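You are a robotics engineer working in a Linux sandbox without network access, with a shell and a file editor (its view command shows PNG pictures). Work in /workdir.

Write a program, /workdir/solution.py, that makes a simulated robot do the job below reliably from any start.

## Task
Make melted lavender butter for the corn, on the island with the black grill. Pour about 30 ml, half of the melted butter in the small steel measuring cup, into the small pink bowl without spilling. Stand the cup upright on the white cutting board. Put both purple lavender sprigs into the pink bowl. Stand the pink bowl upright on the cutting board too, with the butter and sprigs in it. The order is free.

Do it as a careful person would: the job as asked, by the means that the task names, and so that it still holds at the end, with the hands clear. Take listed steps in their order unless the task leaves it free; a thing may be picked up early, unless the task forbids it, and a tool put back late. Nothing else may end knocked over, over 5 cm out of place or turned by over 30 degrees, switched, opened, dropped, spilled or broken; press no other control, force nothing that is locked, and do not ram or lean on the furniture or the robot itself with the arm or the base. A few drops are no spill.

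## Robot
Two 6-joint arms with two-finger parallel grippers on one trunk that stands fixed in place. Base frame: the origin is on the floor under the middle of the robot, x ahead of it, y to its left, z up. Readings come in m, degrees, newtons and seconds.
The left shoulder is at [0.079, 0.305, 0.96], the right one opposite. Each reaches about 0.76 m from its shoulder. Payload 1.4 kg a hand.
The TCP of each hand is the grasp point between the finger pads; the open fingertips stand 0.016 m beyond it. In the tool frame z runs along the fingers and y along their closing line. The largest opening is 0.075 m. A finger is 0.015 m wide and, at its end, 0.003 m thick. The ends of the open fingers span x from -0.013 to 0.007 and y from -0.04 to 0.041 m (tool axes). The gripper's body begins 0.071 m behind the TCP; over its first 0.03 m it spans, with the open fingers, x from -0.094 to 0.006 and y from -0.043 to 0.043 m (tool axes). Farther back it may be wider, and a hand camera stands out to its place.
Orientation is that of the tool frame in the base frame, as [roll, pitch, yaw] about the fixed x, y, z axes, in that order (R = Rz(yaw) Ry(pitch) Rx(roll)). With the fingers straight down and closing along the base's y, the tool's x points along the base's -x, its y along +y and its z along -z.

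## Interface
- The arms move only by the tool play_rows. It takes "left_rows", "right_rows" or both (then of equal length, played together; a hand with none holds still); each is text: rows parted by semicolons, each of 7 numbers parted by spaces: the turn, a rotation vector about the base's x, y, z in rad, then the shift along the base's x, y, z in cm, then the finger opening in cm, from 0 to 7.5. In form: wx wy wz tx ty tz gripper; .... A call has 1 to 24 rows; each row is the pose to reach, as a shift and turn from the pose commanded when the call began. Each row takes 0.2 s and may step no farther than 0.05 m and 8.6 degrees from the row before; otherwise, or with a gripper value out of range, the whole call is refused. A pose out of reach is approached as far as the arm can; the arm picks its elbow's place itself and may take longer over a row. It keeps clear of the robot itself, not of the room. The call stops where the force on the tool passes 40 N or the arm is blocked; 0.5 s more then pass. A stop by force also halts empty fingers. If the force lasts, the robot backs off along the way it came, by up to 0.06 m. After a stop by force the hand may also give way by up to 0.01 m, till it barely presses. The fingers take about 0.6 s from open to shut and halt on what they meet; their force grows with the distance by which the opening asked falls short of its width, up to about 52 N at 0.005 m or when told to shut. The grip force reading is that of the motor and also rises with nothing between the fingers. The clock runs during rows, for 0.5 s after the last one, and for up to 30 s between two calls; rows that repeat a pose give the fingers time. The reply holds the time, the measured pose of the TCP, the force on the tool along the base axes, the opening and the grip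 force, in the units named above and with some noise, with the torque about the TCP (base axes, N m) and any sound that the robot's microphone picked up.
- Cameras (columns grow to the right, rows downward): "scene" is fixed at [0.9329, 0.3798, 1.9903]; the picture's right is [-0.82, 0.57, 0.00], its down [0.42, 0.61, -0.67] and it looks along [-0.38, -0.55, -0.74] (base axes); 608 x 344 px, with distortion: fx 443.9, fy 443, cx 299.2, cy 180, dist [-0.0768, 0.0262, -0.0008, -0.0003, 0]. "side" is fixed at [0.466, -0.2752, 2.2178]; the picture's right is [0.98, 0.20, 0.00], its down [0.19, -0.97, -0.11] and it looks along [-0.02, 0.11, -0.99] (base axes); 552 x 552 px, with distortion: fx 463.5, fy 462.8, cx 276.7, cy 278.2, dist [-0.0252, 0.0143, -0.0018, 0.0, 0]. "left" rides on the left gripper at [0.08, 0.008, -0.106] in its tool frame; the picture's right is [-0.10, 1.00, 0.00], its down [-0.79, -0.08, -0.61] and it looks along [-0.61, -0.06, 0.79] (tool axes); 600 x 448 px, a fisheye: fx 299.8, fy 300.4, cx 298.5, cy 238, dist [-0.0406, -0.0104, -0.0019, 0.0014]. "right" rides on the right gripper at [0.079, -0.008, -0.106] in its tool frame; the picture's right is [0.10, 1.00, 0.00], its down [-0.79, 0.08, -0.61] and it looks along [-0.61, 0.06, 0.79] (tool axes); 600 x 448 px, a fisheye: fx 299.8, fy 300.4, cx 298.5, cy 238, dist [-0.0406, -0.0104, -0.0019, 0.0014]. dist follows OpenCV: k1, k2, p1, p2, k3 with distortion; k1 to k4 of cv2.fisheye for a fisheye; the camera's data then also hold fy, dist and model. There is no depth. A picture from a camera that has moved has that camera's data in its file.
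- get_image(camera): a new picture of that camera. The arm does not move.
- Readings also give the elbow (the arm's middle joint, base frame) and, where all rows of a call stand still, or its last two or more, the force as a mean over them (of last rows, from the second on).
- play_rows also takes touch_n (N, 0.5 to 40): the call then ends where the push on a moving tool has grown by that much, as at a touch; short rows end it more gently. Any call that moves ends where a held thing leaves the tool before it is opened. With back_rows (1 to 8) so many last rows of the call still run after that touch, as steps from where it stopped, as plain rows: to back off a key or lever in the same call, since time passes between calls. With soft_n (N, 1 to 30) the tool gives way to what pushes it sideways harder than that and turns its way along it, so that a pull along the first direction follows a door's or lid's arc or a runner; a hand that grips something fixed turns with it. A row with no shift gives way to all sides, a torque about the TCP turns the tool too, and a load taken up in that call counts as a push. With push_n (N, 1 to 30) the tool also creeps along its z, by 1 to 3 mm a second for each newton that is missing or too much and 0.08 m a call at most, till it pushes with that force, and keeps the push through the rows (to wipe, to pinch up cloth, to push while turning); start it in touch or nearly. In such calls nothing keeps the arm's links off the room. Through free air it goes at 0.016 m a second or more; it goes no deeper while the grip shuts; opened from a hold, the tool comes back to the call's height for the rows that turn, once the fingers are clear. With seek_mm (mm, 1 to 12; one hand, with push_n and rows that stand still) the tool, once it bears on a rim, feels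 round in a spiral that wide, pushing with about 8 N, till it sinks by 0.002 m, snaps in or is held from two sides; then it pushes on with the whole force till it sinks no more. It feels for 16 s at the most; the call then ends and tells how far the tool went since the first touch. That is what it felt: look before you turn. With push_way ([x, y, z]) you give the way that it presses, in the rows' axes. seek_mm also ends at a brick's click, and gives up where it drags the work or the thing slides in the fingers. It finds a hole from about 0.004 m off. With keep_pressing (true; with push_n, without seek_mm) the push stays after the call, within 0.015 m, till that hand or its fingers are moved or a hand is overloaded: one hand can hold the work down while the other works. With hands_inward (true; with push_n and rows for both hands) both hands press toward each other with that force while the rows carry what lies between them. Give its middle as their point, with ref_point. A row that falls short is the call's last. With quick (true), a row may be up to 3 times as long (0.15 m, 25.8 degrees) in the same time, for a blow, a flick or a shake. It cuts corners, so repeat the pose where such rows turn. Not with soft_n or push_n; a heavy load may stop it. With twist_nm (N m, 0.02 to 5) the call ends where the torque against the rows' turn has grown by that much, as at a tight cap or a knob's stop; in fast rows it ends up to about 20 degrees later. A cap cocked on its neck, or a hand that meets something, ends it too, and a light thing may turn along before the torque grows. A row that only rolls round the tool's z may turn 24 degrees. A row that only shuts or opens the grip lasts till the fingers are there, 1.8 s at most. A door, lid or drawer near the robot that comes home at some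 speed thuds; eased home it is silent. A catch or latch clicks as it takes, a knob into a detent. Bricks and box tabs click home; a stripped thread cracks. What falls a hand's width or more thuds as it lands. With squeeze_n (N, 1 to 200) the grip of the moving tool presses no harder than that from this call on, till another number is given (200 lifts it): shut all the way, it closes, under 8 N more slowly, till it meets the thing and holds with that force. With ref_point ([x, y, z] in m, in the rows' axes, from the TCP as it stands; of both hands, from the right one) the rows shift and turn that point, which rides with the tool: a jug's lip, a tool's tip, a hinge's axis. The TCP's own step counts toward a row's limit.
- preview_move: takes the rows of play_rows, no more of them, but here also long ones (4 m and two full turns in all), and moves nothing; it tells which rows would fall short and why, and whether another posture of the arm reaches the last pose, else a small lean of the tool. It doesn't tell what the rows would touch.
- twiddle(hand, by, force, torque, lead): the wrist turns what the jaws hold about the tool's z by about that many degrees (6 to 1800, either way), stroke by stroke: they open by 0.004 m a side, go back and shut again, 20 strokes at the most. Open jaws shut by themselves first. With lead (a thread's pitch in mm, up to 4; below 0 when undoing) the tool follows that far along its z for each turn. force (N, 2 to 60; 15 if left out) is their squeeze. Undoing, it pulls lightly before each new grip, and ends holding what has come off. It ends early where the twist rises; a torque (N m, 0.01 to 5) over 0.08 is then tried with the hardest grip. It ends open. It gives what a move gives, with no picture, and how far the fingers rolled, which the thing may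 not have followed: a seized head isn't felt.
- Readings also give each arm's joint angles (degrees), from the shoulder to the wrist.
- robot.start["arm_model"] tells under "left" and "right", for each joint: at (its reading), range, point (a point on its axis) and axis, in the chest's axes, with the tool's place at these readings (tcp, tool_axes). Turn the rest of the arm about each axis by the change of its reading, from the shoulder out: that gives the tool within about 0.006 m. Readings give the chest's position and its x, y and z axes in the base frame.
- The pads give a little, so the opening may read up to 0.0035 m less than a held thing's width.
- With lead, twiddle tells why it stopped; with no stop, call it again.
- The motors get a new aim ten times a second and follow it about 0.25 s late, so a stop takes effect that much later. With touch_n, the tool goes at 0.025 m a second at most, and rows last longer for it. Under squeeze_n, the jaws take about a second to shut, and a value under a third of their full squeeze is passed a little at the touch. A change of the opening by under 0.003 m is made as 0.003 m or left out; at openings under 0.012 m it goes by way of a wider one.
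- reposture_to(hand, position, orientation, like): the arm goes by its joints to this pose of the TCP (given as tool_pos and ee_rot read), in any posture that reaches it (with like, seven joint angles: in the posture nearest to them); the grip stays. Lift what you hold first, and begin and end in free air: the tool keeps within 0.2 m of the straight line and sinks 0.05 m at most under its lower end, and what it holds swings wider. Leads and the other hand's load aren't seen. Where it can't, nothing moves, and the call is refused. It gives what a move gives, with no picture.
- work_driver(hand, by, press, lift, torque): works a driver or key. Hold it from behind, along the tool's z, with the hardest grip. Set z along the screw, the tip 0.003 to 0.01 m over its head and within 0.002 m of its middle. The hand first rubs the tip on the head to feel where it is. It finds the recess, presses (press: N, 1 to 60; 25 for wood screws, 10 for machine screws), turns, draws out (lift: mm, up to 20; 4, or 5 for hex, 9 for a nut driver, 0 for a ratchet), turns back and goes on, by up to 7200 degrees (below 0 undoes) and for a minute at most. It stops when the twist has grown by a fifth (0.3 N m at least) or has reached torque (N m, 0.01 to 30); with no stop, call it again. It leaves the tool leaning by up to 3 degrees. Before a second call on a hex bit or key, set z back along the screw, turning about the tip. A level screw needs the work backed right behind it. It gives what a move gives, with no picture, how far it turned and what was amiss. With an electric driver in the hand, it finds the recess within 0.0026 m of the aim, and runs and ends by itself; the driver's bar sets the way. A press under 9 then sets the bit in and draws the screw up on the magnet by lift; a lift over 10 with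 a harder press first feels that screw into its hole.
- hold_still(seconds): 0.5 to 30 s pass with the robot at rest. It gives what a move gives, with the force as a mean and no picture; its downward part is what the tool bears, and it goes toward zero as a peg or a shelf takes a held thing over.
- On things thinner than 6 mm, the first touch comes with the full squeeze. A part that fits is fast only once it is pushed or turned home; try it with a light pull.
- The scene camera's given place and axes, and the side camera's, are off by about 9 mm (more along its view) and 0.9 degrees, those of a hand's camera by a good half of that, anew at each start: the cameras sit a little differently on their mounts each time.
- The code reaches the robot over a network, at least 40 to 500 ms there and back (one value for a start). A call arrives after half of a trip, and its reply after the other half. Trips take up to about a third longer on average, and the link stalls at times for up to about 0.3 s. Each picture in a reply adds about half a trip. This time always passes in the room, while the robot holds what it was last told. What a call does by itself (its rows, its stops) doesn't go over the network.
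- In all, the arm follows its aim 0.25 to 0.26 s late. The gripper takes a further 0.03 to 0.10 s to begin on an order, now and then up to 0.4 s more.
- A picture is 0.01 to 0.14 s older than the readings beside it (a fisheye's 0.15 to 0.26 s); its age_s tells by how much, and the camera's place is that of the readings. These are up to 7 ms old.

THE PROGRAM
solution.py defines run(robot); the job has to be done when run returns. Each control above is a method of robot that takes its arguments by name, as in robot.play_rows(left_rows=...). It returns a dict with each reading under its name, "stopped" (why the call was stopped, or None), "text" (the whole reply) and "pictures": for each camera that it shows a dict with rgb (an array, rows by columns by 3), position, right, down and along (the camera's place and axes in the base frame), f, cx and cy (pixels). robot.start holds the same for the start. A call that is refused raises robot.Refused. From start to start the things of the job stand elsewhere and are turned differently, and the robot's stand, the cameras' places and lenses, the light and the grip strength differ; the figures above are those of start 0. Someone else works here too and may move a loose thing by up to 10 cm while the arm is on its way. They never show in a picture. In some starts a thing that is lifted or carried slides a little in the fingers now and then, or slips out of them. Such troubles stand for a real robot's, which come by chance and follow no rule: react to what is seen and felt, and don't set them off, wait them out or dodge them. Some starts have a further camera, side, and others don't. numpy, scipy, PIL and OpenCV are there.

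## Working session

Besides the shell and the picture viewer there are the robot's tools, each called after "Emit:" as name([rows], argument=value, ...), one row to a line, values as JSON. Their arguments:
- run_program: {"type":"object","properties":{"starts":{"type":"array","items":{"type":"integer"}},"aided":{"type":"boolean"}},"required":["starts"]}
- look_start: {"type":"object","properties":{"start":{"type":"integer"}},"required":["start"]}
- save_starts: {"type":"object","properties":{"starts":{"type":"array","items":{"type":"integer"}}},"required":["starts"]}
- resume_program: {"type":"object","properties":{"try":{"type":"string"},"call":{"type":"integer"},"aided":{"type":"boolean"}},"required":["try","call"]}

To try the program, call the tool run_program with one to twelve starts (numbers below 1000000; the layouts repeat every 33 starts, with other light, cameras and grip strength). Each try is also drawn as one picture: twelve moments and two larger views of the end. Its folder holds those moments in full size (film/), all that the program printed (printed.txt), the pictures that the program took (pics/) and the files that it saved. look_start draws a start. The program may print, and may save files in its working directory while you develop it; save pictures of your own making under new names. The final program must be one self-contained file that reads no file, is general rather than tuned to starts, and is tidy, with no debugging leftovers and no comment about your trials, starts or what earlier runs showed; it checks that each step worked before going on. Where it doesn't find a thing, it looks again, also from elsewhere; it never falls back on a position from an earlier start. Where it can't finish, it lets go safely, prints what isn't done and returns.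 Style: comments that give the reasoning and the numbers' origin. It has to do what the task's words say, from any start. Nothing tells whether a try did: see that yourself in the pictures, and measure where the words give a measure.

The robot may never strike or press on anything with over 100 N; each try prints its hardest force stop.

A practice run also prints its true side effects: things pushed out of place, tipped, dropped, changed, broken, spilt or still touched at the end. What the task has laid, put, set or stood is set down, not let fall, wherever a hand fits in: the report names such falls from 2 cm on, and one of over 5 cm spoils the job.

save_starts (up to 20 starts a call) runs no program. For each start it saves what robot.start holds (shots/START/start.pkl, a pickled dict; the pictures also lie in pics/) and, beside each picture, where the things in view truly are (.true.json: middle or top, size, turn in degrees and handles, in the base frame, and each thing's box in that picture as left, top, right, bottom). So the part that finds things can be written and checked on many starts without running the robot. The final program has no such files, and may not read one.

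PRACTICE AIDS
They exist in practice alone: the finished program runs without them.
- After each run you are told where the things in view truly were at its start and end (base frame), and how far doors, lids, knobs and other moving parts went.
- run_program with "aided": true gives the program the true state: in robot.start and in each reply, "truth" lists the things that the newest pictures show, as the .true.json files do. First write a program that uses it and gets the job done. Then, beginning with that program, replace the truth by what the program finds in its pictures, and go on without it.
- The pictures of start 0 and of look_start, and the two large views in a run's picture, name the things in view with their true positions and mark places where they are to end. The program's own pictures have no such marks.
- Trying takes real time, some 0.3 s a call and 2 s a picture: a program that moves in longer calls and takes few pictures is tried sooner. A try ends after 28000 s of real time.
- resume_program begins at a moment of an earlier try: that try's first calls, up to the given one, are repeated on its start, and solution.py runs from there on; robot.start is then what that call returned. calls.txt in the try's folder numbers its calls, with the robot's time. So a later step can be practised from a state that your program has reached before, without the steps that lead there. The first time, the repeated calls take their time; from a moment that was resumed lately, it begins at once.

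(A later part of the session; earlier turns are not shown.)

```bash
cd /workdir; wc -l src/*.py; cat src/p1_geometry.py src/p2_world.py
```

```text
   213 src/p1_geometry.py
    89 src/p2_world.py
   231 src/p3_arm.py
   158 src/p4a_view.py
   328 src/p4b_find.py
   133 src/p4c_eye.py
   243 src/p5_plans.py
   653 src/p6_job.py
  2048 total
import copy
from collections import Counter

import cv2
import numpy as np
from scipy.ndimage import map_coordinates
from scipy.spatial.transform import Rotation

# ---------------------------------------------------------------------------------------------
# Sizes of the things (m). They say what to look for; all places come from the pictures.
# ---------------------------------------------------------------------------------------------
TOP = 0.92                      # height of the island's worktop
BOARD_TOP = TOP + 0.004
BOARD_HALF = (0.15, 0.255)      # half the board's width and length
CUP_HEIGHT = 0.052
CUP_INSIDE = 0.036              # inner radius at the rim; the rolled bead stands out to 0.039
CUP_OUTSIDE = 0.039
CUP_FLOOR = 0.034               # inner radius at the bottom
HANDLE_HEIGHT = 0.05
HANDLE_END = 0.126              # from the cup's axis; the handle is flat, at the rim's height
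BOWL_HEIGHT = 0.074
BOWL_RADIUS = 0.0728
# (radius, height) of the middle of the bowl's wall, which is about 5 mm thick.
BOWL_WALL = np.array([(0.0, 0.004), (0.030, 0.004), (0.042, 0.014), (0.055, 0.029),
                      (0.063, 0.045), (0.0675, 0.060), (0.0705, 0.072)])
BOWL_SLOPE = 15                 # degrees by which the wall leans out under the rim
# Radius, height and ml of a pool of butter in the bowl.
POOL = np.array([(0.0, 0.007, 0), (0.0255, 0.008, 2), (0.031, 0.0105, 8.5), (0.0357, 0.013, 18),
                 (0.0387, 0.0157, 30), (0.044, 0.0215, 61), (0.052, 0.031, 130)])
SPRIG_LENGTH = 0.114
GRILL_HALF = (0.232, 0.176)     # at its foot; higher up it bulges by 0.01
GRILL_CORNER = 0.075            # radius of its corners
GRILL_TOP = TOP + 0.136
FOOD_TOP = TOP + 0.19           # corn and chicken on the grill
POST_TOP = TOP + 0.125          # the jar and the mug


class Trouble(Exception):
    """A step could not be done, or did not work."""


# ---------------------------------------------------------------------------------------------
# Poses are 4 x 4 matrices and angles are degrees. Nearly all functions also take whole arrays
# of them, so that the planner can weigh thousands of ways at once.
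# ---------------------------------------------------------------------------------------------
def turn(axis, degrees):
    """The turn about the x, y or z axis."""
    angle = np.radians(degrees)
    i, j = {"x": (1, 2), "y": (2, 0), "z": (0, 1)}[axis]
    pose = np.tile(np.eye(4), np.shape(angle) + (1, 1))
    pose[..., i, i] = pose[..., j, j] = np.cos(angle)
    pose[..., j, i] = np.sin(angle)
    pose[..., i, j] = -np.sin(angle)
    return pose


def shift(x=0.0, y=0.0, z=0.0):
    vector = np.stack(np.broadcast_arrays(x, y, z), -1)
    pose = np.tile(np.eye(4), vector.shape[:-1] + (1, 1))
    pose[..., :3, 3] = vector
    return pose


def make_pose(rotation, position):
    pose = np.eye(4)
    pose[:3, :3], pose[:3, 3] = rotation, position
    return pose


def small_pose(values):
    """A pose from a shift (m) and a rotation vector (degrees)."""
    return make_pose(Rotation.from_rotvec(np.radians(values[3:6])).as_matrix(), values[:3])


def inverse(pose):
    return np.linalg.inv(pose)


def apply(pose, points):
    """The points (n x 3), as each of the poses places them."""
    return np.asarray(points) @ np.swapaxes(pose[..., :3, :3], -1, -2) + pose[..., None, :3, 3]


def angle_between(a, b):
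    """The angle of the turn that leads from pose a to pose b."""
    trace = (a[..., :3, :3] * b[..., :3, :3]).sum((-1, -2))
    return np.degrees(np.arccos(np.clip((trace - 1) / 2, -1, 1)))


def blend(a, b, shares):
    """Poses on the straight way from a to b."""
    shares = np.asarray(shares, float)[:, None]
    whole = Rotation.from_matrix(b[:3, :3] @ a[:3, :3].T).as_rotvec()
    poses = shift(*(a[:3, 3] + shares * (b[:3, 3] - a[:3, 3])).T)
    poses[:, :3, :3] = Rotation.from_rotvec(shares * whole).as_matrix() @ a[:3, :3]
    return poses


def heading(vector):
    return np.degrees(np.arctan2(vector[..., 1], vector[..., 0]))


def direction(degrees):
    return np.stack([np.cos(np.radians(degrees)), np.sin(np.radians(degrees))], -1)


def wrap(degrees):
    return (degrees + 180) % 360 - 180


def length(vector):
    return np.linalg.norm(vector, axis=-1)


def grid(*values):
    """All combinations of the values, as one flat array for each."""
    return [v.ravel() for v in np.meshgrid(*values, indexing="ij")]


def ring(radius, height, count):
    return np.c_[radius * direction(np.arange(count) * 360 / count), np.full(count, height)]


# ---------------------------------------------------------------------------------------------
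# The arm. Link lengths and ranges are those of robot.start["arm_model"], without its third
# joint, which is fixed. side is 1 for the right arm and -1 for the left, its mirror image.
# ---------------------------------------------------------------------------------------------
LOWEST = np.array([-148, -88, 2, -88, 2, -118.0])
HIGHEST = np.array([173, 118, 175, 88, 178, 118.0])
UPPER_ARM = 0.264
FOREARM = (0.245, 0.06)
WRIST_LINK = 0.074
TCP_FROM_WRIST = np.array([0.044, 0.0, 0.1663])     # in the tool's axes
FINGERS_DOWN = np.diag([-1.0, 1.0, -1.0, 1.0])
FINGERTIP = 0.016                                   # beyond the TCP


def shoulder(side):
    return np.array([0.06, -0.3 * side, 0.96])


def arm_frames(side, q):
    """The frames of elbow, wrist and tool at the joint angles q."""
    q = np.moveaxis(np.asarray(q, float), -1, 0)
    elbow = (shift(*shoulder(side)) @ turn("z", side * q[0]) @ shift(0.02) @ turn("y", q[1])
             @ shift(z=UPPER_ARM) @ turn("y", q[2] - 90))
    wrist = elbow @ shift(FOREARM[0], 0, FOREARM[1]) @ turn("y", q[3] - 90) @ shift(z=-WRIST_LINK)
    tool = (wrist @ turn("x", side * (90 - q[4])) @ turn("z", -side * q[5]) @ FINGERS_DOWN
            @ shift(*TCP_FROM_WRIST))
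    return elbow, wrist, tool


def tool_pose(side, q):
    return arm_frames(side, q)[2]


def joint_angles(side, pose):
    """The joint angles (elbow up) for a pose of the tool; nan where it is out of reach."""
    # The last two axes meet in the wrist point, which lies in the arm's upright plane.
    wrist = pose[..., :3, 3] - pose[..., :3, :3] @ TCP_FROM_WRIST - shoulder(side)
    swing = heading(wrist)
    rest = turn("z", -swing) @ pose @ FINGERS_DOWN
    pitch = np.arctan2(rest[..., 0, 2], rest[..., 2, 2])
    lean = np.arcsin(np.clip(rest[..., 1, 2], -1, 1))
    roll = np.arctan2(rest[..., 1, 0], rest[..., 1, 1])
    out = length(wrist[..., :2]) - 0.02 + WRIST_LINK * np.sin(pitch)
    up = wrist[..., 2] + WRIST_LINK * np.cos(pitch)
    span, forearm = np.hypot(out, up), np.hypot(*FOREARM)
    with np.errstate(invalid="ignore"):
        at_shoulder = np.arccos((UPPER_ARM**2 + span**2 - forearm**2) / (2 * UPPER_ARM * span))
        at_elbow = np.arccos((UPPER_ARM**2 + forearm**2 - span**2) / (2 * UPPER_ARM * forearm))
    second = np.degrees(np.arctan2(out, up) - at_shoulder)
    third = 180 - np.degrees(at_elbow - np.arctan2(FOREARM[1], FOREARM[0]))
    return np.stack([side * swing, second, third, np.degrees(pitch) + 180 - second - third,
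                     90 + side * np.degrees(lean), -side * np.degrees(roll)], -1)


def hand_balls(opening):
    """Balls (x, y, z, radius in the tool's axes) that wrap the fingers, gripper and camera."""
    # A finger is a triangular plate that widens towards -x and thickens outward.
    finger = ((0.014, 0.002, (0.004, -0.006)), (0.0, 0.003, (0.003, -0.008, -0.018)),
              (-0.02, 0.006, (0.0, -0.017, -0.034)), (-0.045, 0.013, (-0.007, -0.03, -0.05)),
              (-0.068, 0.013, (-0.007, -0.035, -0.06, -0.085)))
    balls = [(x, sign * (opening / 2 + r), z, r)
             for z, r, xs in finger for x in xs for sign in (-1, 1)]
    balls += [(x, y, -0.085, 0.015) for x in (-0.009, -0.044, -0.079) for y in (-0.028, 0, 0.028)]
    balls += [(-0.044, 0, z, 0.032) for z in (-0.115, -0.14, -0.166)]
    balls += [(x, 0, -0.118, 0.008) for x in (0.005, 0.03, 0.055)] + [(0.085, 0, -0.118, 0.022)]
    return np.array(balls)


TIP_BALLS = 10      # so many of the first hand balls make the fingertips, which do the touching


def arm_balls(side, q, opening):
    """Centres and radii of the balls that wrap hand, wrist and forearm at joint angles q."""
    elbow, wrist, tool = arm_frames(side, q)
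    hand = hand_balls(opening)
    centres = np.concatenate([
        apply(tool, hand[:, :3]),
        apply(wrist, [(0.06, 0, 0), (0.04, 0, 0.04), (0, 0, WRIST_LINK)]),
        apply(elbow, [(0.17, 0, 0.055), (0.09, 0, 0.05)])], -2)
    return centres, np.r_[hand[:, 3], 0.045, 0.035, 0.045, 0.04, 0.04]


# Balls that wrap the things that are carried, in their own frames: the origin is under the
# middle of a vessel, with x along the cup's handle, or in the middle of a sprig, with x along it.
CUP_BALLS = np.r_[np.c_[ring(0.030, 0.006, 10), np.full(10, 0.006)],
                  np.c_[ring(0.033, 0.026, 10), np.full(10, 0.005)],
                  np.c_[ring(0.036, 0.049, 14), np.full(14, 0.004)],
                  [(x, y, 0.05, 0.004) for x in (0.06, 0.08, 0.1, 0.122) for y in (-0.006, 0.006)]]
BOWL_BALLS = np.concatenate([np.c_[ring(r, z, 18), np.full(18, 0.004)] for r, z in BOWL_WALL[1:]])
SPRIG_BALLS = np.array([(x, 0, 0, 0.004) for x in np.linspace(-0.053, 0.053, 7)])


# ---------------------------------------------------------------------------------------------
# What stands on the island, and how far points are from it.
# ---------------------------------------------------------------------------------------------
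def _solid(sideways, above):
    """The distance to an upright solid, from those to its side and its top."""
    return (np.hypot(np.maximum(sideways, 0), np.maximum(above, 0))
            + np.minimum(np.maximum(sideways, above), 0))


def from_post(points, centre, radius, top):
    return _solid(length(points[..., :2] - centre) - radius, points[..., 2] - top)


def from_block(points, centre, yaw, half, corner, top):
    along, across = direction(yaw), direction(yaw + 90)
    offset = points[..., :2] - centre
    outline = _solid(np.abs(offset @ along) - half[0] + corner,
                     np.abs(offset @ across) - half[1] + corner) - corner
    return _solid(outline, points[..., 2] - top)


def from_line(points, a, b):
    a, b = np.asarray(a), np.asarray(b)
    share = np.clip((points - a) @ (b - a) / ((b - a) @ (b - a)), 0, 1)
    return length(points - a - share[..., None] * (b - a))


def from_wall(points, pose, profile):
    """The distance to the wall of an upright vessel with that (radius, height) profile."""
    section = np.stack([length(points[..., :2] - pose[:2, 3]), points[..., 2] - pose[2, 3]], -1)
    return np.min([from_line(section, a, b) for a, b in zip(profile, profile[1:])], 0)


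def board_pose(board):
    return shift(board[0], board[1], BOARD_TOP) @ turn("z", board[2])


def inside_board(points, board):
    """How far the points lie inside the outline of a board at x, y, yaw."""
    offset = points[..., :2] - board[:2]
    return np.minimum(BOARD_HALF[0] - np.abs(offset @ direction(board[2])),
                      BOARD_HALF[1] - np.abs(offset @ direction(board[2] + 90)))


def inside_grill(points, grill):
    return -from_block(points, grill[:2], grill[2], GRILL_HALF, GRILL_CORNER, np.inf)


class World:
    """Where the things were last seen."""

    def __init__(self):
        self.at = {}                    # the poses of "cup" and "bowl", unless they are in the hand
        self.sprigs = []                # the poses of those that lie loose
        self.board = self.grill = None  # x, y, yaw
        self.edge = None                # x of the island's near edge
        self.posts = []                 # other tall things: x, y, radius, top
        self.unsure = True              # while so, the arm keeps above all that stands about

    def footing(self, point):
        """The height of what a thing stands on there."""
        return BOARD_TOP if inside_board(point, self.board) > 0 else TOP

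    def distance(self, points, without=()):
        """From each point to the nearest thing, leaving out those that are named."""
        found = [np.ones(points.shape[:-1])]
        if "top" not in without:
            found.append(points[..., 2] - BOARD_TOP)
        if self.unsure:
            # The island begins just ahead of the hands as they stand at the start.
            found.append(_solid(0.32 - points[..., 0], points[..., 2] - POST_TOP))
        if self.grill is not None:
            place = (self.grill[:2], self.grill[2])
            found.append(from_block(points, *place, GRILL_HALF, GRILL_CORNER, GRILL_TOP - 0.01)
                         - 0.01)
            found.append(from_block(points, *place, (0.16, 0.15), 0.03, FOOD_TOP))
        if "bowl" in self.at and "bowl" not in without:
            found.append(from_wall(points, self.at["bowl"], BOWL_WALL) - 0.0025)
        if "cup" in self.at and "cup" not in without:
            # The butter counts as solid: no finger is to dip into it.
            wall = [(0.0, 0.02), (0.037, 0.02), (0.037, 0.0), (0.037, CUP_HEIGHT - 0.002)]
            found.append(from_wall(points, self.at["cup"], np.array(wall)) - 0.002)
        if "cup" in self.at:
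            ends = apply(self.at["cup"], [(0.046, 0, 0.046), (HANDLE_END - 0.006, 0, 0.046)])
            found.append(from_line(points, *ends) - 0.009)
        found += [from_post(points, post[:2], *post[2:]) for post in self.posts]
        return np.min(found, 0)
```

```bash
cd /workdir; cat src/p3_arm.py src/p4a_view.py
```

```text
# ---------------------------------------------------------------------------------------------
# Moving one arm. Poses and joint angles here are the true ones, as far as they are known:
# the readings plus the joint offsets that the survey finds.
# ---------------------------------------------------------------------------------------------
SAFE = 0.010                # the gap that ways keep: the soft joints trail by up to 7 mm
FREE = (0.040, 7.5)         # the longest step and turn of one row (0.2 s) with nothing to spill
STEADY = (0.018, 4.0)       # ... with a vessel, whose butter should not slosh
CREEP = (0.005, 2.0)        # ... for the last centimetres
OPEN, EMPTY = 0.075, 0.0012
# Degrees by which friction holds each joint behind its aim, in the sense in which it last moved.
FRICTION = np.array([0.22, 0.38, 0.28, 0.28, 0.42, 0.32])


class Load:
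    """A held thing: its pose in the tool's frame and the balls that wrap it."""

    def __init__(self, pose, balls):
        self.pose, self.balls = pose, balls


class Arm:
    def __init__(self, robot, name, world):
        self.robot, self.name, self.world = robot, name, world
        self.side = 1 if name == "right" else -1
        self.offsets = np.zeros(6)
        self.random = np.random.default_rng(0)
        self.note(robot.start)
        self.sense = np.zeros(6)        # in which each joint last moved, from -1 to 1
        self.opening = min(self.width, OPEN)
        self.load = None

    def note(self, reply):
        angles = Rotation.from_euler("xyz", reply[self.name + "_ee_rot"], degrees=True)
        self.read_pose = make_pose(angles.as_matrix(), reply[self.name + "_tool_pos"])
        self.read_q = np.delete(reply[self.name + "_joint angles"], 2)
        self.width = reply[self.name + "_width"]
        self.reply = reply

    @property
    def q(self):
        return self.read_q + self.offsets

    @property
    def pose(self):
        return tool_pose(self.side, self.q)

    def solve(self, poses):
        return joint_angles(self.side, poses)

    # -- what is in reach and clear ----------------------------------------------------------
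    def reach_left(self, q):
        """Degrees to the nearest end of a joint's range; the elbow is not to stretch out."""
        read = q - self.offsets
        left = np.minimum(read - LOWEST, HIGHEST - read).min(-1)
        return np.nan_to_num(np.minimum(left, (q[..., 2] - 18) / 2), nan=-90)

    def room(self, q, opening=None, load=None, tips_touch=(), load_touches=()):
        """The least gap (m) between the arm, with its load, and anything else, at each q.

        A degree left in a joint's range counts as 4 mm, about what it moves the tool.
        """
        opening = self.opening if opening is None else opening
        room = np.array(0.004 * self.reach_left(q))
        some = room > 0
        if not some.any():
            return room
        centres, radii = arm_balls(self.side, q[some], opening)
        tips = self.world.distance(centres[:, :TIP_BALLS], tips_touch) - radii[:TIP_BALLS]
        rest = self.world.distance(centres[:, TIP_BALLS:]) - radii[TIP_BALLS:]
        gaps = [room[some], tips.min(1) + 0.004, rest.min(1)]
        # The hand also has to stay off the arm's own column, and well off the other arm.
        for side, radius in ((self.side, 0.09), (-self.side, 0.16)):
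            apart = length(centres[:, :-2, :2] - shoulder(side)[:2]) - radii[:-2]
            gaps.append(apart.min(1) - radius)
        if load is not None:
            held = load.pose if load.pose.ndim == 2 else load.pose[some]
            points = apply(tool_pose(self.side, q[some]) @ held, load.balls[:, :3])
            gaps.append((self.world.distance(points, load_touches) - load.balls[:, 3]).min(1))
        room[some] = np.min(gaps, 0)
        return room

    def find_way(self, start, goal, to_q, spread, weights, load_touches=()):
        """A clear path of joint angles between two states, which to_q turns into joint angles.

        It is straight if that is clear, else the shortest by one or two of some random points.
        """
        def room(states):
            return self.room(to_q(states), load=self.load, load_touches=load_touches)

        ends = room(np.array([start, goal]))
        shares = np.linspace(0, 1, 13)

        def clear(a, b, gap_a, gap_b):
            # Near an end that is itself close to something, that closeness is allowed.
            legs = a[..., None, :] + shares[:, None] * (b - a)[..., None, :]
            needed = np.minimum(gap_a + 0.04 * shares, gap_b + 0.04 * (1 - shares)) - 0.003
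            return (room(legs) >= np.minimum(needed, 1.5 * SAFE)).all(-1)

        def confirmed(*points):
            states = np.concatenate([np.linspace(a, b, 40) for a, b in zip(points, points[1:])])
            return to_q(states) if room(states).min() >= min(ends.min() - 0.004, SAFE) else None

        if clear(start, goal, *ends) and (path := confirmed(start, goal)) is not None:
            return path
        for scale in (1, 1, 2, 2, 3, 4):
            vias = (start + self.random.uniform(-0.1, 1.1, (400, 1)) * (goal - start)
                    + self.random.normal(0, scale, (400, 6)) * spread)
            vias = vias[room(vias) > 1.5 * SAFE]
            first, last = vias[clear(start, vias, ends[0], 1)], vias[clear(vias, goal, 1, ends[1])]
            pairs = [(a, b) for a in first[:60] for b in last[:60]]
            pairs.sort(key=lambda p: length(np.diff([start, *p, goal], axis=0) * weights).sum())
            for a, b in pairs[:150]:
                if clear(a, b, 1, 1) and (path := confirmed(start, a, b, goal)) is not None:
                    return path
        raise Trouble("no clear way for the arm")

    def way_to(self, goal):
        # The weights say how far each joint moves the hand.
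        return self.find_way(self.q, goal, lambda q: q, np.array([6, 7, 10, 10, 10, 10]),
                             np.array([1, 1, 0.8, 0.5, 0.4, 0.25]))

    def way_with_vessel(self, goal):
        """A way that brings the held vessel to a pose, tilted no more than at its two ends."""
        def state(pose):
            """x, y, z, the turn about the upright and the tilt as a rotation vector."""
            axis = np.cross([0, 0, 1], pose[:3, 2])
            tilt = axis / max(length(axis), 1e-9) * np.arccos(np.clip(pose[2, 2], -1, 1))
            yaw = heading(Rotation.from_rotvec(-tilt).apply(pose[:3, 0]))
            return np.r_[pose[:3, 3], yaw, np.degrees(tilt[:2])]

        def to_q(states):
            tilts = np.radians(states[..., 4:]).reshape(-1, 2)
            tilts = Rotation.from_rotvec(np.c_[tilts, np.zeros(len(tilts))]).as_matrix()
            poses = shift(states[..., 0], states[..., 1], states[..., 2]) @ turn("z", states[..., 3])
            poses[..., :3, :3] = tilts.reshape(poses.shape[:-2] + (3, 3)) @ poses[..., :3, :3]
            return self.solve(poses @ inverse(self.load.pose))

        start, end = state(self.pose @ self.load.pose), state(goal)
        # Turn the way round that the wrist's roll allows: it is what mostly makes this turn.
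        roll = self.solve(goal @ inverse(self.load.pose))[5] - self.q[5]
        end[3] = start[3] - self.side * roll + wrap(end[3] - start[3] + self.side * roll)
        return self.find_way(start, end, to_q, np.array([0.025, 0.025, 0.02, 12, 0, 0]),
                             np.array([1, 1, 2, 0.001, 0, 0]))

    # -- moving ------------------------------------------------------------------------------
    def play(self, start, poses, **options):
        """Plays rows that lead from the pose start through these poses."""
        rows = [[*Rotation.from_matrix(pose[:3, :3] @ start[:3, :3].T).as_rotvec(),
                 *100 * (pose[:3, 3] - start[:3, 3]), 100 * self.opening] for pose in poses]
        text = "; ".join(" ".join(f"{value:.4f}" for value in row) for row in rows)
        reply = self.robot.play_rows(**{self.name + "_rows": text}, **options)
        self.note(reply)
        if reply["stopped"]:
            raise Trouble(f"the arm was stopped: {reply['stopped']}")
        if any("out of reach" in key for key in reply):
            raise Trouble("a pose was out of the arm's reach")
        self.check_load()

    def check_load(self):
        # Empty fingers read under 0.8 mm; the thinnest hold, on the cup's wall, reads 2 mm.
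        if self.load is not None and self.width < EMPTY:
            raise Trouble("the fingers hold nothing")

    def follow(self, path, pace=FREE):
        """Goes along a path of joint angles that begins at the present ones, easing in and out.

        Rows count from the last command, so whatever lead that has for a load's sag is kept.
        """
        path = np.asarray(path) - self.offsets
        if not np.isfinite(path).all():
            raise Trouble("a way leads out of the arm's reach")
        senses = [self.sense]
        for step in np.diff(path, axis=0):
            senses.append(np.clip(senses[-1] + step / 0.3, -1, 1))
        path, self.sense = path + FRICTION * senses, senses[-1]
        poses = tool_pose(self.side, path)
        steps = np.maximum(length(np.diff(poses[:, :3, 3], axis=0)) / pace[0],
                           angle_between(poses[:-1], poses[1:]) / pace[1])
        done, start = np.r_[0, np.cumsum(steps + 1e-6)], poses[0]
        # A call has 24 rows at the most, and easing takes up to a third of them.
        calls = int(np.ceil(done[-1] / 16))
        for begin in np.arange(calls) * done[-1] / calls:
            count = int(np.ceil(1.45 * done[-1] / calls))
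            speeds = np.minimum(np.sin(np.pi * (np.arange(count) + 0.5) / count), 0.6)
            marks = begin + np.cumsum(speeds) / speeds.sum() * done[-1] / calls
            rows = tool_pose(self.side, np.stack([np.interp(marks, done, q) for q in path.T], -1))
            self.play(start, rows)
            start = rows[-1]

    def go(self, goal):
        """Goes to the joint angles goal through free air."""
        self.follow(self.way_to(goal))

    def slide(self, goal, within=0.002, tries=4, pace=CREEP):
        """Moves the tool straight to a pose, and goes on while friction or sag leave it short."""
        for _ in range(tries):
            # A turn counts by what it moves a vessel's far side, 6 cm away.
            if max(length((goal - self.pose)[:3, 3]), angle_between(goal, self.pose) / 1000) < within:
                return
            self.follow(self.solve(blend(self.pose, goal, np.linspace(0, 1, 12))), pace)

    def rise(self, height):
        """Goes straight up, or up and back along the fingers, as far as the arm reaches."""
        up, back = grid(height * np.array([1, 0.75, 0.5, 0.25]), (0, 0.02, 0.04))
        goals = shift(z=up) @ self.pose @ shift(z=-back)
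        room = self.room(self.solve(goals), load=self.load, load_touches=("top",))
        best = np.argmax(np.minimum(room, SAFE) + 0.1 * up - 0.02 * back)
        if self.reach_left(self.solve(goals[best])) > 1:
            self.slide(goals[best], 0.008, 2, STEADY)

    def stay(self, rows, **options):
        self.play(np.eye(4), [np.eye(4)] * rows, **options)

    def press(self, lowest):
        """Sinks with a light push till the tool rests on something, or is below lowest."""
        while (height := self.pose[2, 3]) > lowest:
            # Through free air, four such rows sink by about 18 mm.
            self.stay(4, push_n=3, push_way=[0, 0, -1])
            if height - self.pose[2, 3] < 0.004:
                return True
        return False

    def grip(self, opening, squeeze=200):
        self.opening = opening
        self.stay(3, squeeze_n=squeeze)

    def wait(self, seconds):
        self.note(self.robot.hold_still(seconds=seconds))
        self.check_load()


# ---------------------------------------------------------------------------------------------
# Pictures. Light and colour cast differ, so all colours are taken relative to the worktop's:
# red is log(R/G), blue is log(B/G) and light is log(G), and all three are 0 on the worktop.
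# ---------------------------------------------------------------------------------------------
PICTURE_CIRCLE = 1.0    # the fisheye's picture ends at this many focal lengths from its centre


class View:
    """A picture with the pose of its camera (x to the right, y down, z along the view)."""

    def __init__(self, picture):
        axes = np.array([picture["right"], picture["down"], picture["along"]], float).T
        self.pose = make_pose(Rotation.from_matrix(axes).as_matrix(), picture["position"])
        self.focal = np.array([picture["f"], picture.get("fy", picture["f"])])
        self.centre = np.array([picture["cx"], picture["cy"]])
        self.fisheye = picture.get("model") == "fisheye"
        self.lens = np.array(picture.get("dist", np.zeros(5)), float)
        self.image = cv2.GaussianBlur(picture["rgb"].astype(np.float32), (0, 0), 0.6)
        self.white = np.ones(3)
        self.clear = np.zeros(self.image.shape[:2], np.uint8)   # 1 where it shows the room
        self.clear[2:-2, 2:-2] = 1
        if self.fisheye:
            rows, columns = np.indices(self.clear.shape)
            off_centre = length((np.dstack([columns, rows]) - self.centre) / self.focal)
            self.clear[off_centre > PICTURE_CIRCLE] = 0

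    def project(self, points):
        """The pixels of points that are given in the camera's frame."""
        if self.fisheye:
            off = length(points[..., :2]) + 1e-12
            angle = np.minimum(np.arctan2(off, points[..., 2]), 1.4)
            scale = angle * np.polyval(np.r_[self.lens[::-1], 1], angle**2) / off
            return points[..., :2] * scale[..., None] * self.focal + self.centre
        flat = np.clip(points[..., :2] / np.maximum(points[..., 2:], 1e-3), -1.2, 1.2)
        k1, k2, p1, p2, k3 = self.lens
        square = (flat**2).sum(-1, keepdims=True)
        bent = (flat * (np.polyval([k3, k2, k1, 1], square) + 2 * (flat @ [p2, p1])[..., None])
                + square * [p2, p1])
        return bent * self.focal + self.centre

    def pixels(self, points):
        return self.project((np.asarray(points) - self.pose[:3, 3]) @ self.pose[:3, :3])

    def hide(self, points, margin=4):
        """Marks what lies behind these points (in the camera's frame) as not seen."""
        hull = cv2.convexHull(np.round(self.project(points)).astype(np.int32))
        cv2.fillConvexPoly(self.clear, hull, 0)
        cv2.polylines(self.clear, [hull], True, 0, 2 * margin)

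    def shows(self, pixels):
        where = np.clip(np.round(pixels).astype(int), 0, np.array(self.clear.shape[::-1]) - 1)
        return self.clear[where[..., 1], where[..., 0]] > 0

    def sample(self, pixels):
        """R, G and B at these pixels, as shares of the worktop's."""
        where = [pixels[..., 1], pixels[..., 0]]
        return np.stack([map_coordinates(self.image[..., k], where, order=1, mode="nearest")
                         for k in range(3)], -1) / self.white

    def colours(self, points):
        """red, blue and light where the picture shows these points, and whether it does."""
        pixels = self.pixels(points)
        r, g, b = np.moveaxis(np.log(self.sample(pixels) + 0.03), -1, 0)
        return r - g, b - g, g, self.shows(pixels)

    def bright_colours(self, points):
        """R, G and B at those of the points that are seen, and neither dark nor glaring."""
        pixels = self.pixels(points.reshape(-1, 3))
        rgb = (self.sample(pixels) * self.white)[self.shows(pixels)] + 1
        return rgb[(rgb.max(1) < 250) & (rgb[:, 1] > 0.55 * np.percentile(np.r_[rgb[:, 1], 0], 85))]

    def expose(self, white, points):
        """Takes the worktop's tint from white, and its brightness from where it shows."""
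        rgb = self.bright_colours(points)
        bare = (np.abs(tint(rgb) - tint(white)) < 0.04).all(1)
        self.white = white * (np.median(rgb[bare, 1]) / white[1] if bare.sum() > 40 else 1)

    def edges(self, points, outward, reach, strength):
        """Looks for an edge across each point, up to reach pixels to either side.

        strength rates the steps (inner side less outer) in red, blue and light. Gives the
        edges' pixels, the direction across them, and how strong they are: 0 where not seen.
        """
        pixels = self.pixels(points)
        along = self.pixels(points + 0.01 * np.cross([0, 0, 1], outward)) - pixels
        across = along[:, ::-1] * [1, -1] / length(along)[:, None]
        across *= np.sign(((self.pixels(points + 0.01 * outward) - pixels) * across).sum(1))[:, None]
        marks = np.arange(-reach - 1.5, reach + 1.6, 0.5)
        lines = pixels[:, None] + marks[:, None] * across[:, None]
        # Logarithms would shift an edge towards its dark side, so these steps are linear.
        rgb = self.sample(lines)
        r, g, b = np.moveaxis((rgb[:, :-4] - rgb[:, 4:]) / rgb.mean((1, 2), keepdims=True), -1, 0)
        rating = strength(r - g, b - g, g)
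        best = 1 + np.argmax(rating[:, 1:-1], 1)
        before, peak, after = np.take_along_axis(rating, best[:, None] + [-1, 0, 1], 1).T
        is_peak = (peak >= before) & (peak >= after) & self.shows(lines).all(1)
        between = np.where(is_peak, (before - after) / (before - 2 * peak + after - 1e-9), 0) / 4
        return pixels + (marks[2 + best] + between)[:, None] * across, across, peak * is_peak


def on_level(view, point, height):
    """The point at that height which the view shows in the same pixel."""
    camera = view.pose[:3, 3]
    return camera + (point - camera) * (height - camera[2]) / (point[2] - camera[2])


def tint(rgb):
    return np.log(rgb[..., ::2] / rgb[..., 1:2])


def balance(views, points):
    """Finds the worktop's colour in views of one camera, from points that are mostly on it."""
    rgb = np.concatenate([view.bright_colours(points) for view in views] + [[(170, 170, 170)]])
    tints = tint(rgb)
    # Board, bowl and towel are all bluer than the worktop, so it is the yellowest large cluster.
    crowd = (np.abs(tints[::len(tints) // 300 + 1, None] - tints) < 0.02).all(-1).sum(1)
    common = tints[::len(tints) // 300 + 1][crowd >= 0.5 * crowd.max()]
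    middle = common[np.argmin(common[:, 1])]
    for _ in range(4):
        bare = (np.abs(tints - middle) < 0.035).all(1)
        middle = np.median(tints[bare], 0)
    white = np.exp(np.insert(middle, 1, 0)) * np.median(rgb[bare, 1])
    for view in views:
        view.expose(white, points)
    return white


def cells(centre, half, step, height):
    """A level grid of points round a centre."""
    x, y = np.meshgrid(*[c + step * np.arange(-round(h / step), round(h / step) + 1)
                         for c, h in zip(centre[:2], np.broadcast_to(half, 2))], indexing="ij")
    return np.dstack([x, y, np.full(x.shape, height)])


def mean_under(values, seen, kernel):
    """For each place of the kernel: the mean of the seen values under it, and the share seen."""
    kernel = kernel.astype(np.float32) / kernel.sum()
    total, share = (cv2.filter2D(a.astype(np.float32), -1, kernel, borderType=cv2.BORDER_CONSTANT)
                    for a in (values * seen, seen))
    return total / np.maximum(share, 0.25), share


def robust_fit(residuals, start, priors, scale, rounds=6):
    """Gauss-Newton that heeds residuals beyond scale less and less (Cauchy's weights).

    priors tells by how much each unknown may differ from 0, as a residual differs by 1.
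    """
    values, priors = np.array(start, float), np.asarray(priors, float)
    for _ in range(rounds):
        now = residuals(values)
        slopes = np.array([(residuals(values + step) - now) / 1e-3
                           for step in 1e-3 * np.diag(priors)]).reshape(len(priors), -1)
        weighted = slopes / (1 + (now / scale)**2)
        values -= priors * np.linalg.solve(weighted @ slopes.T + np.eye(len(priors)),
                                           weighted @ now + values / priors)
    return values
```

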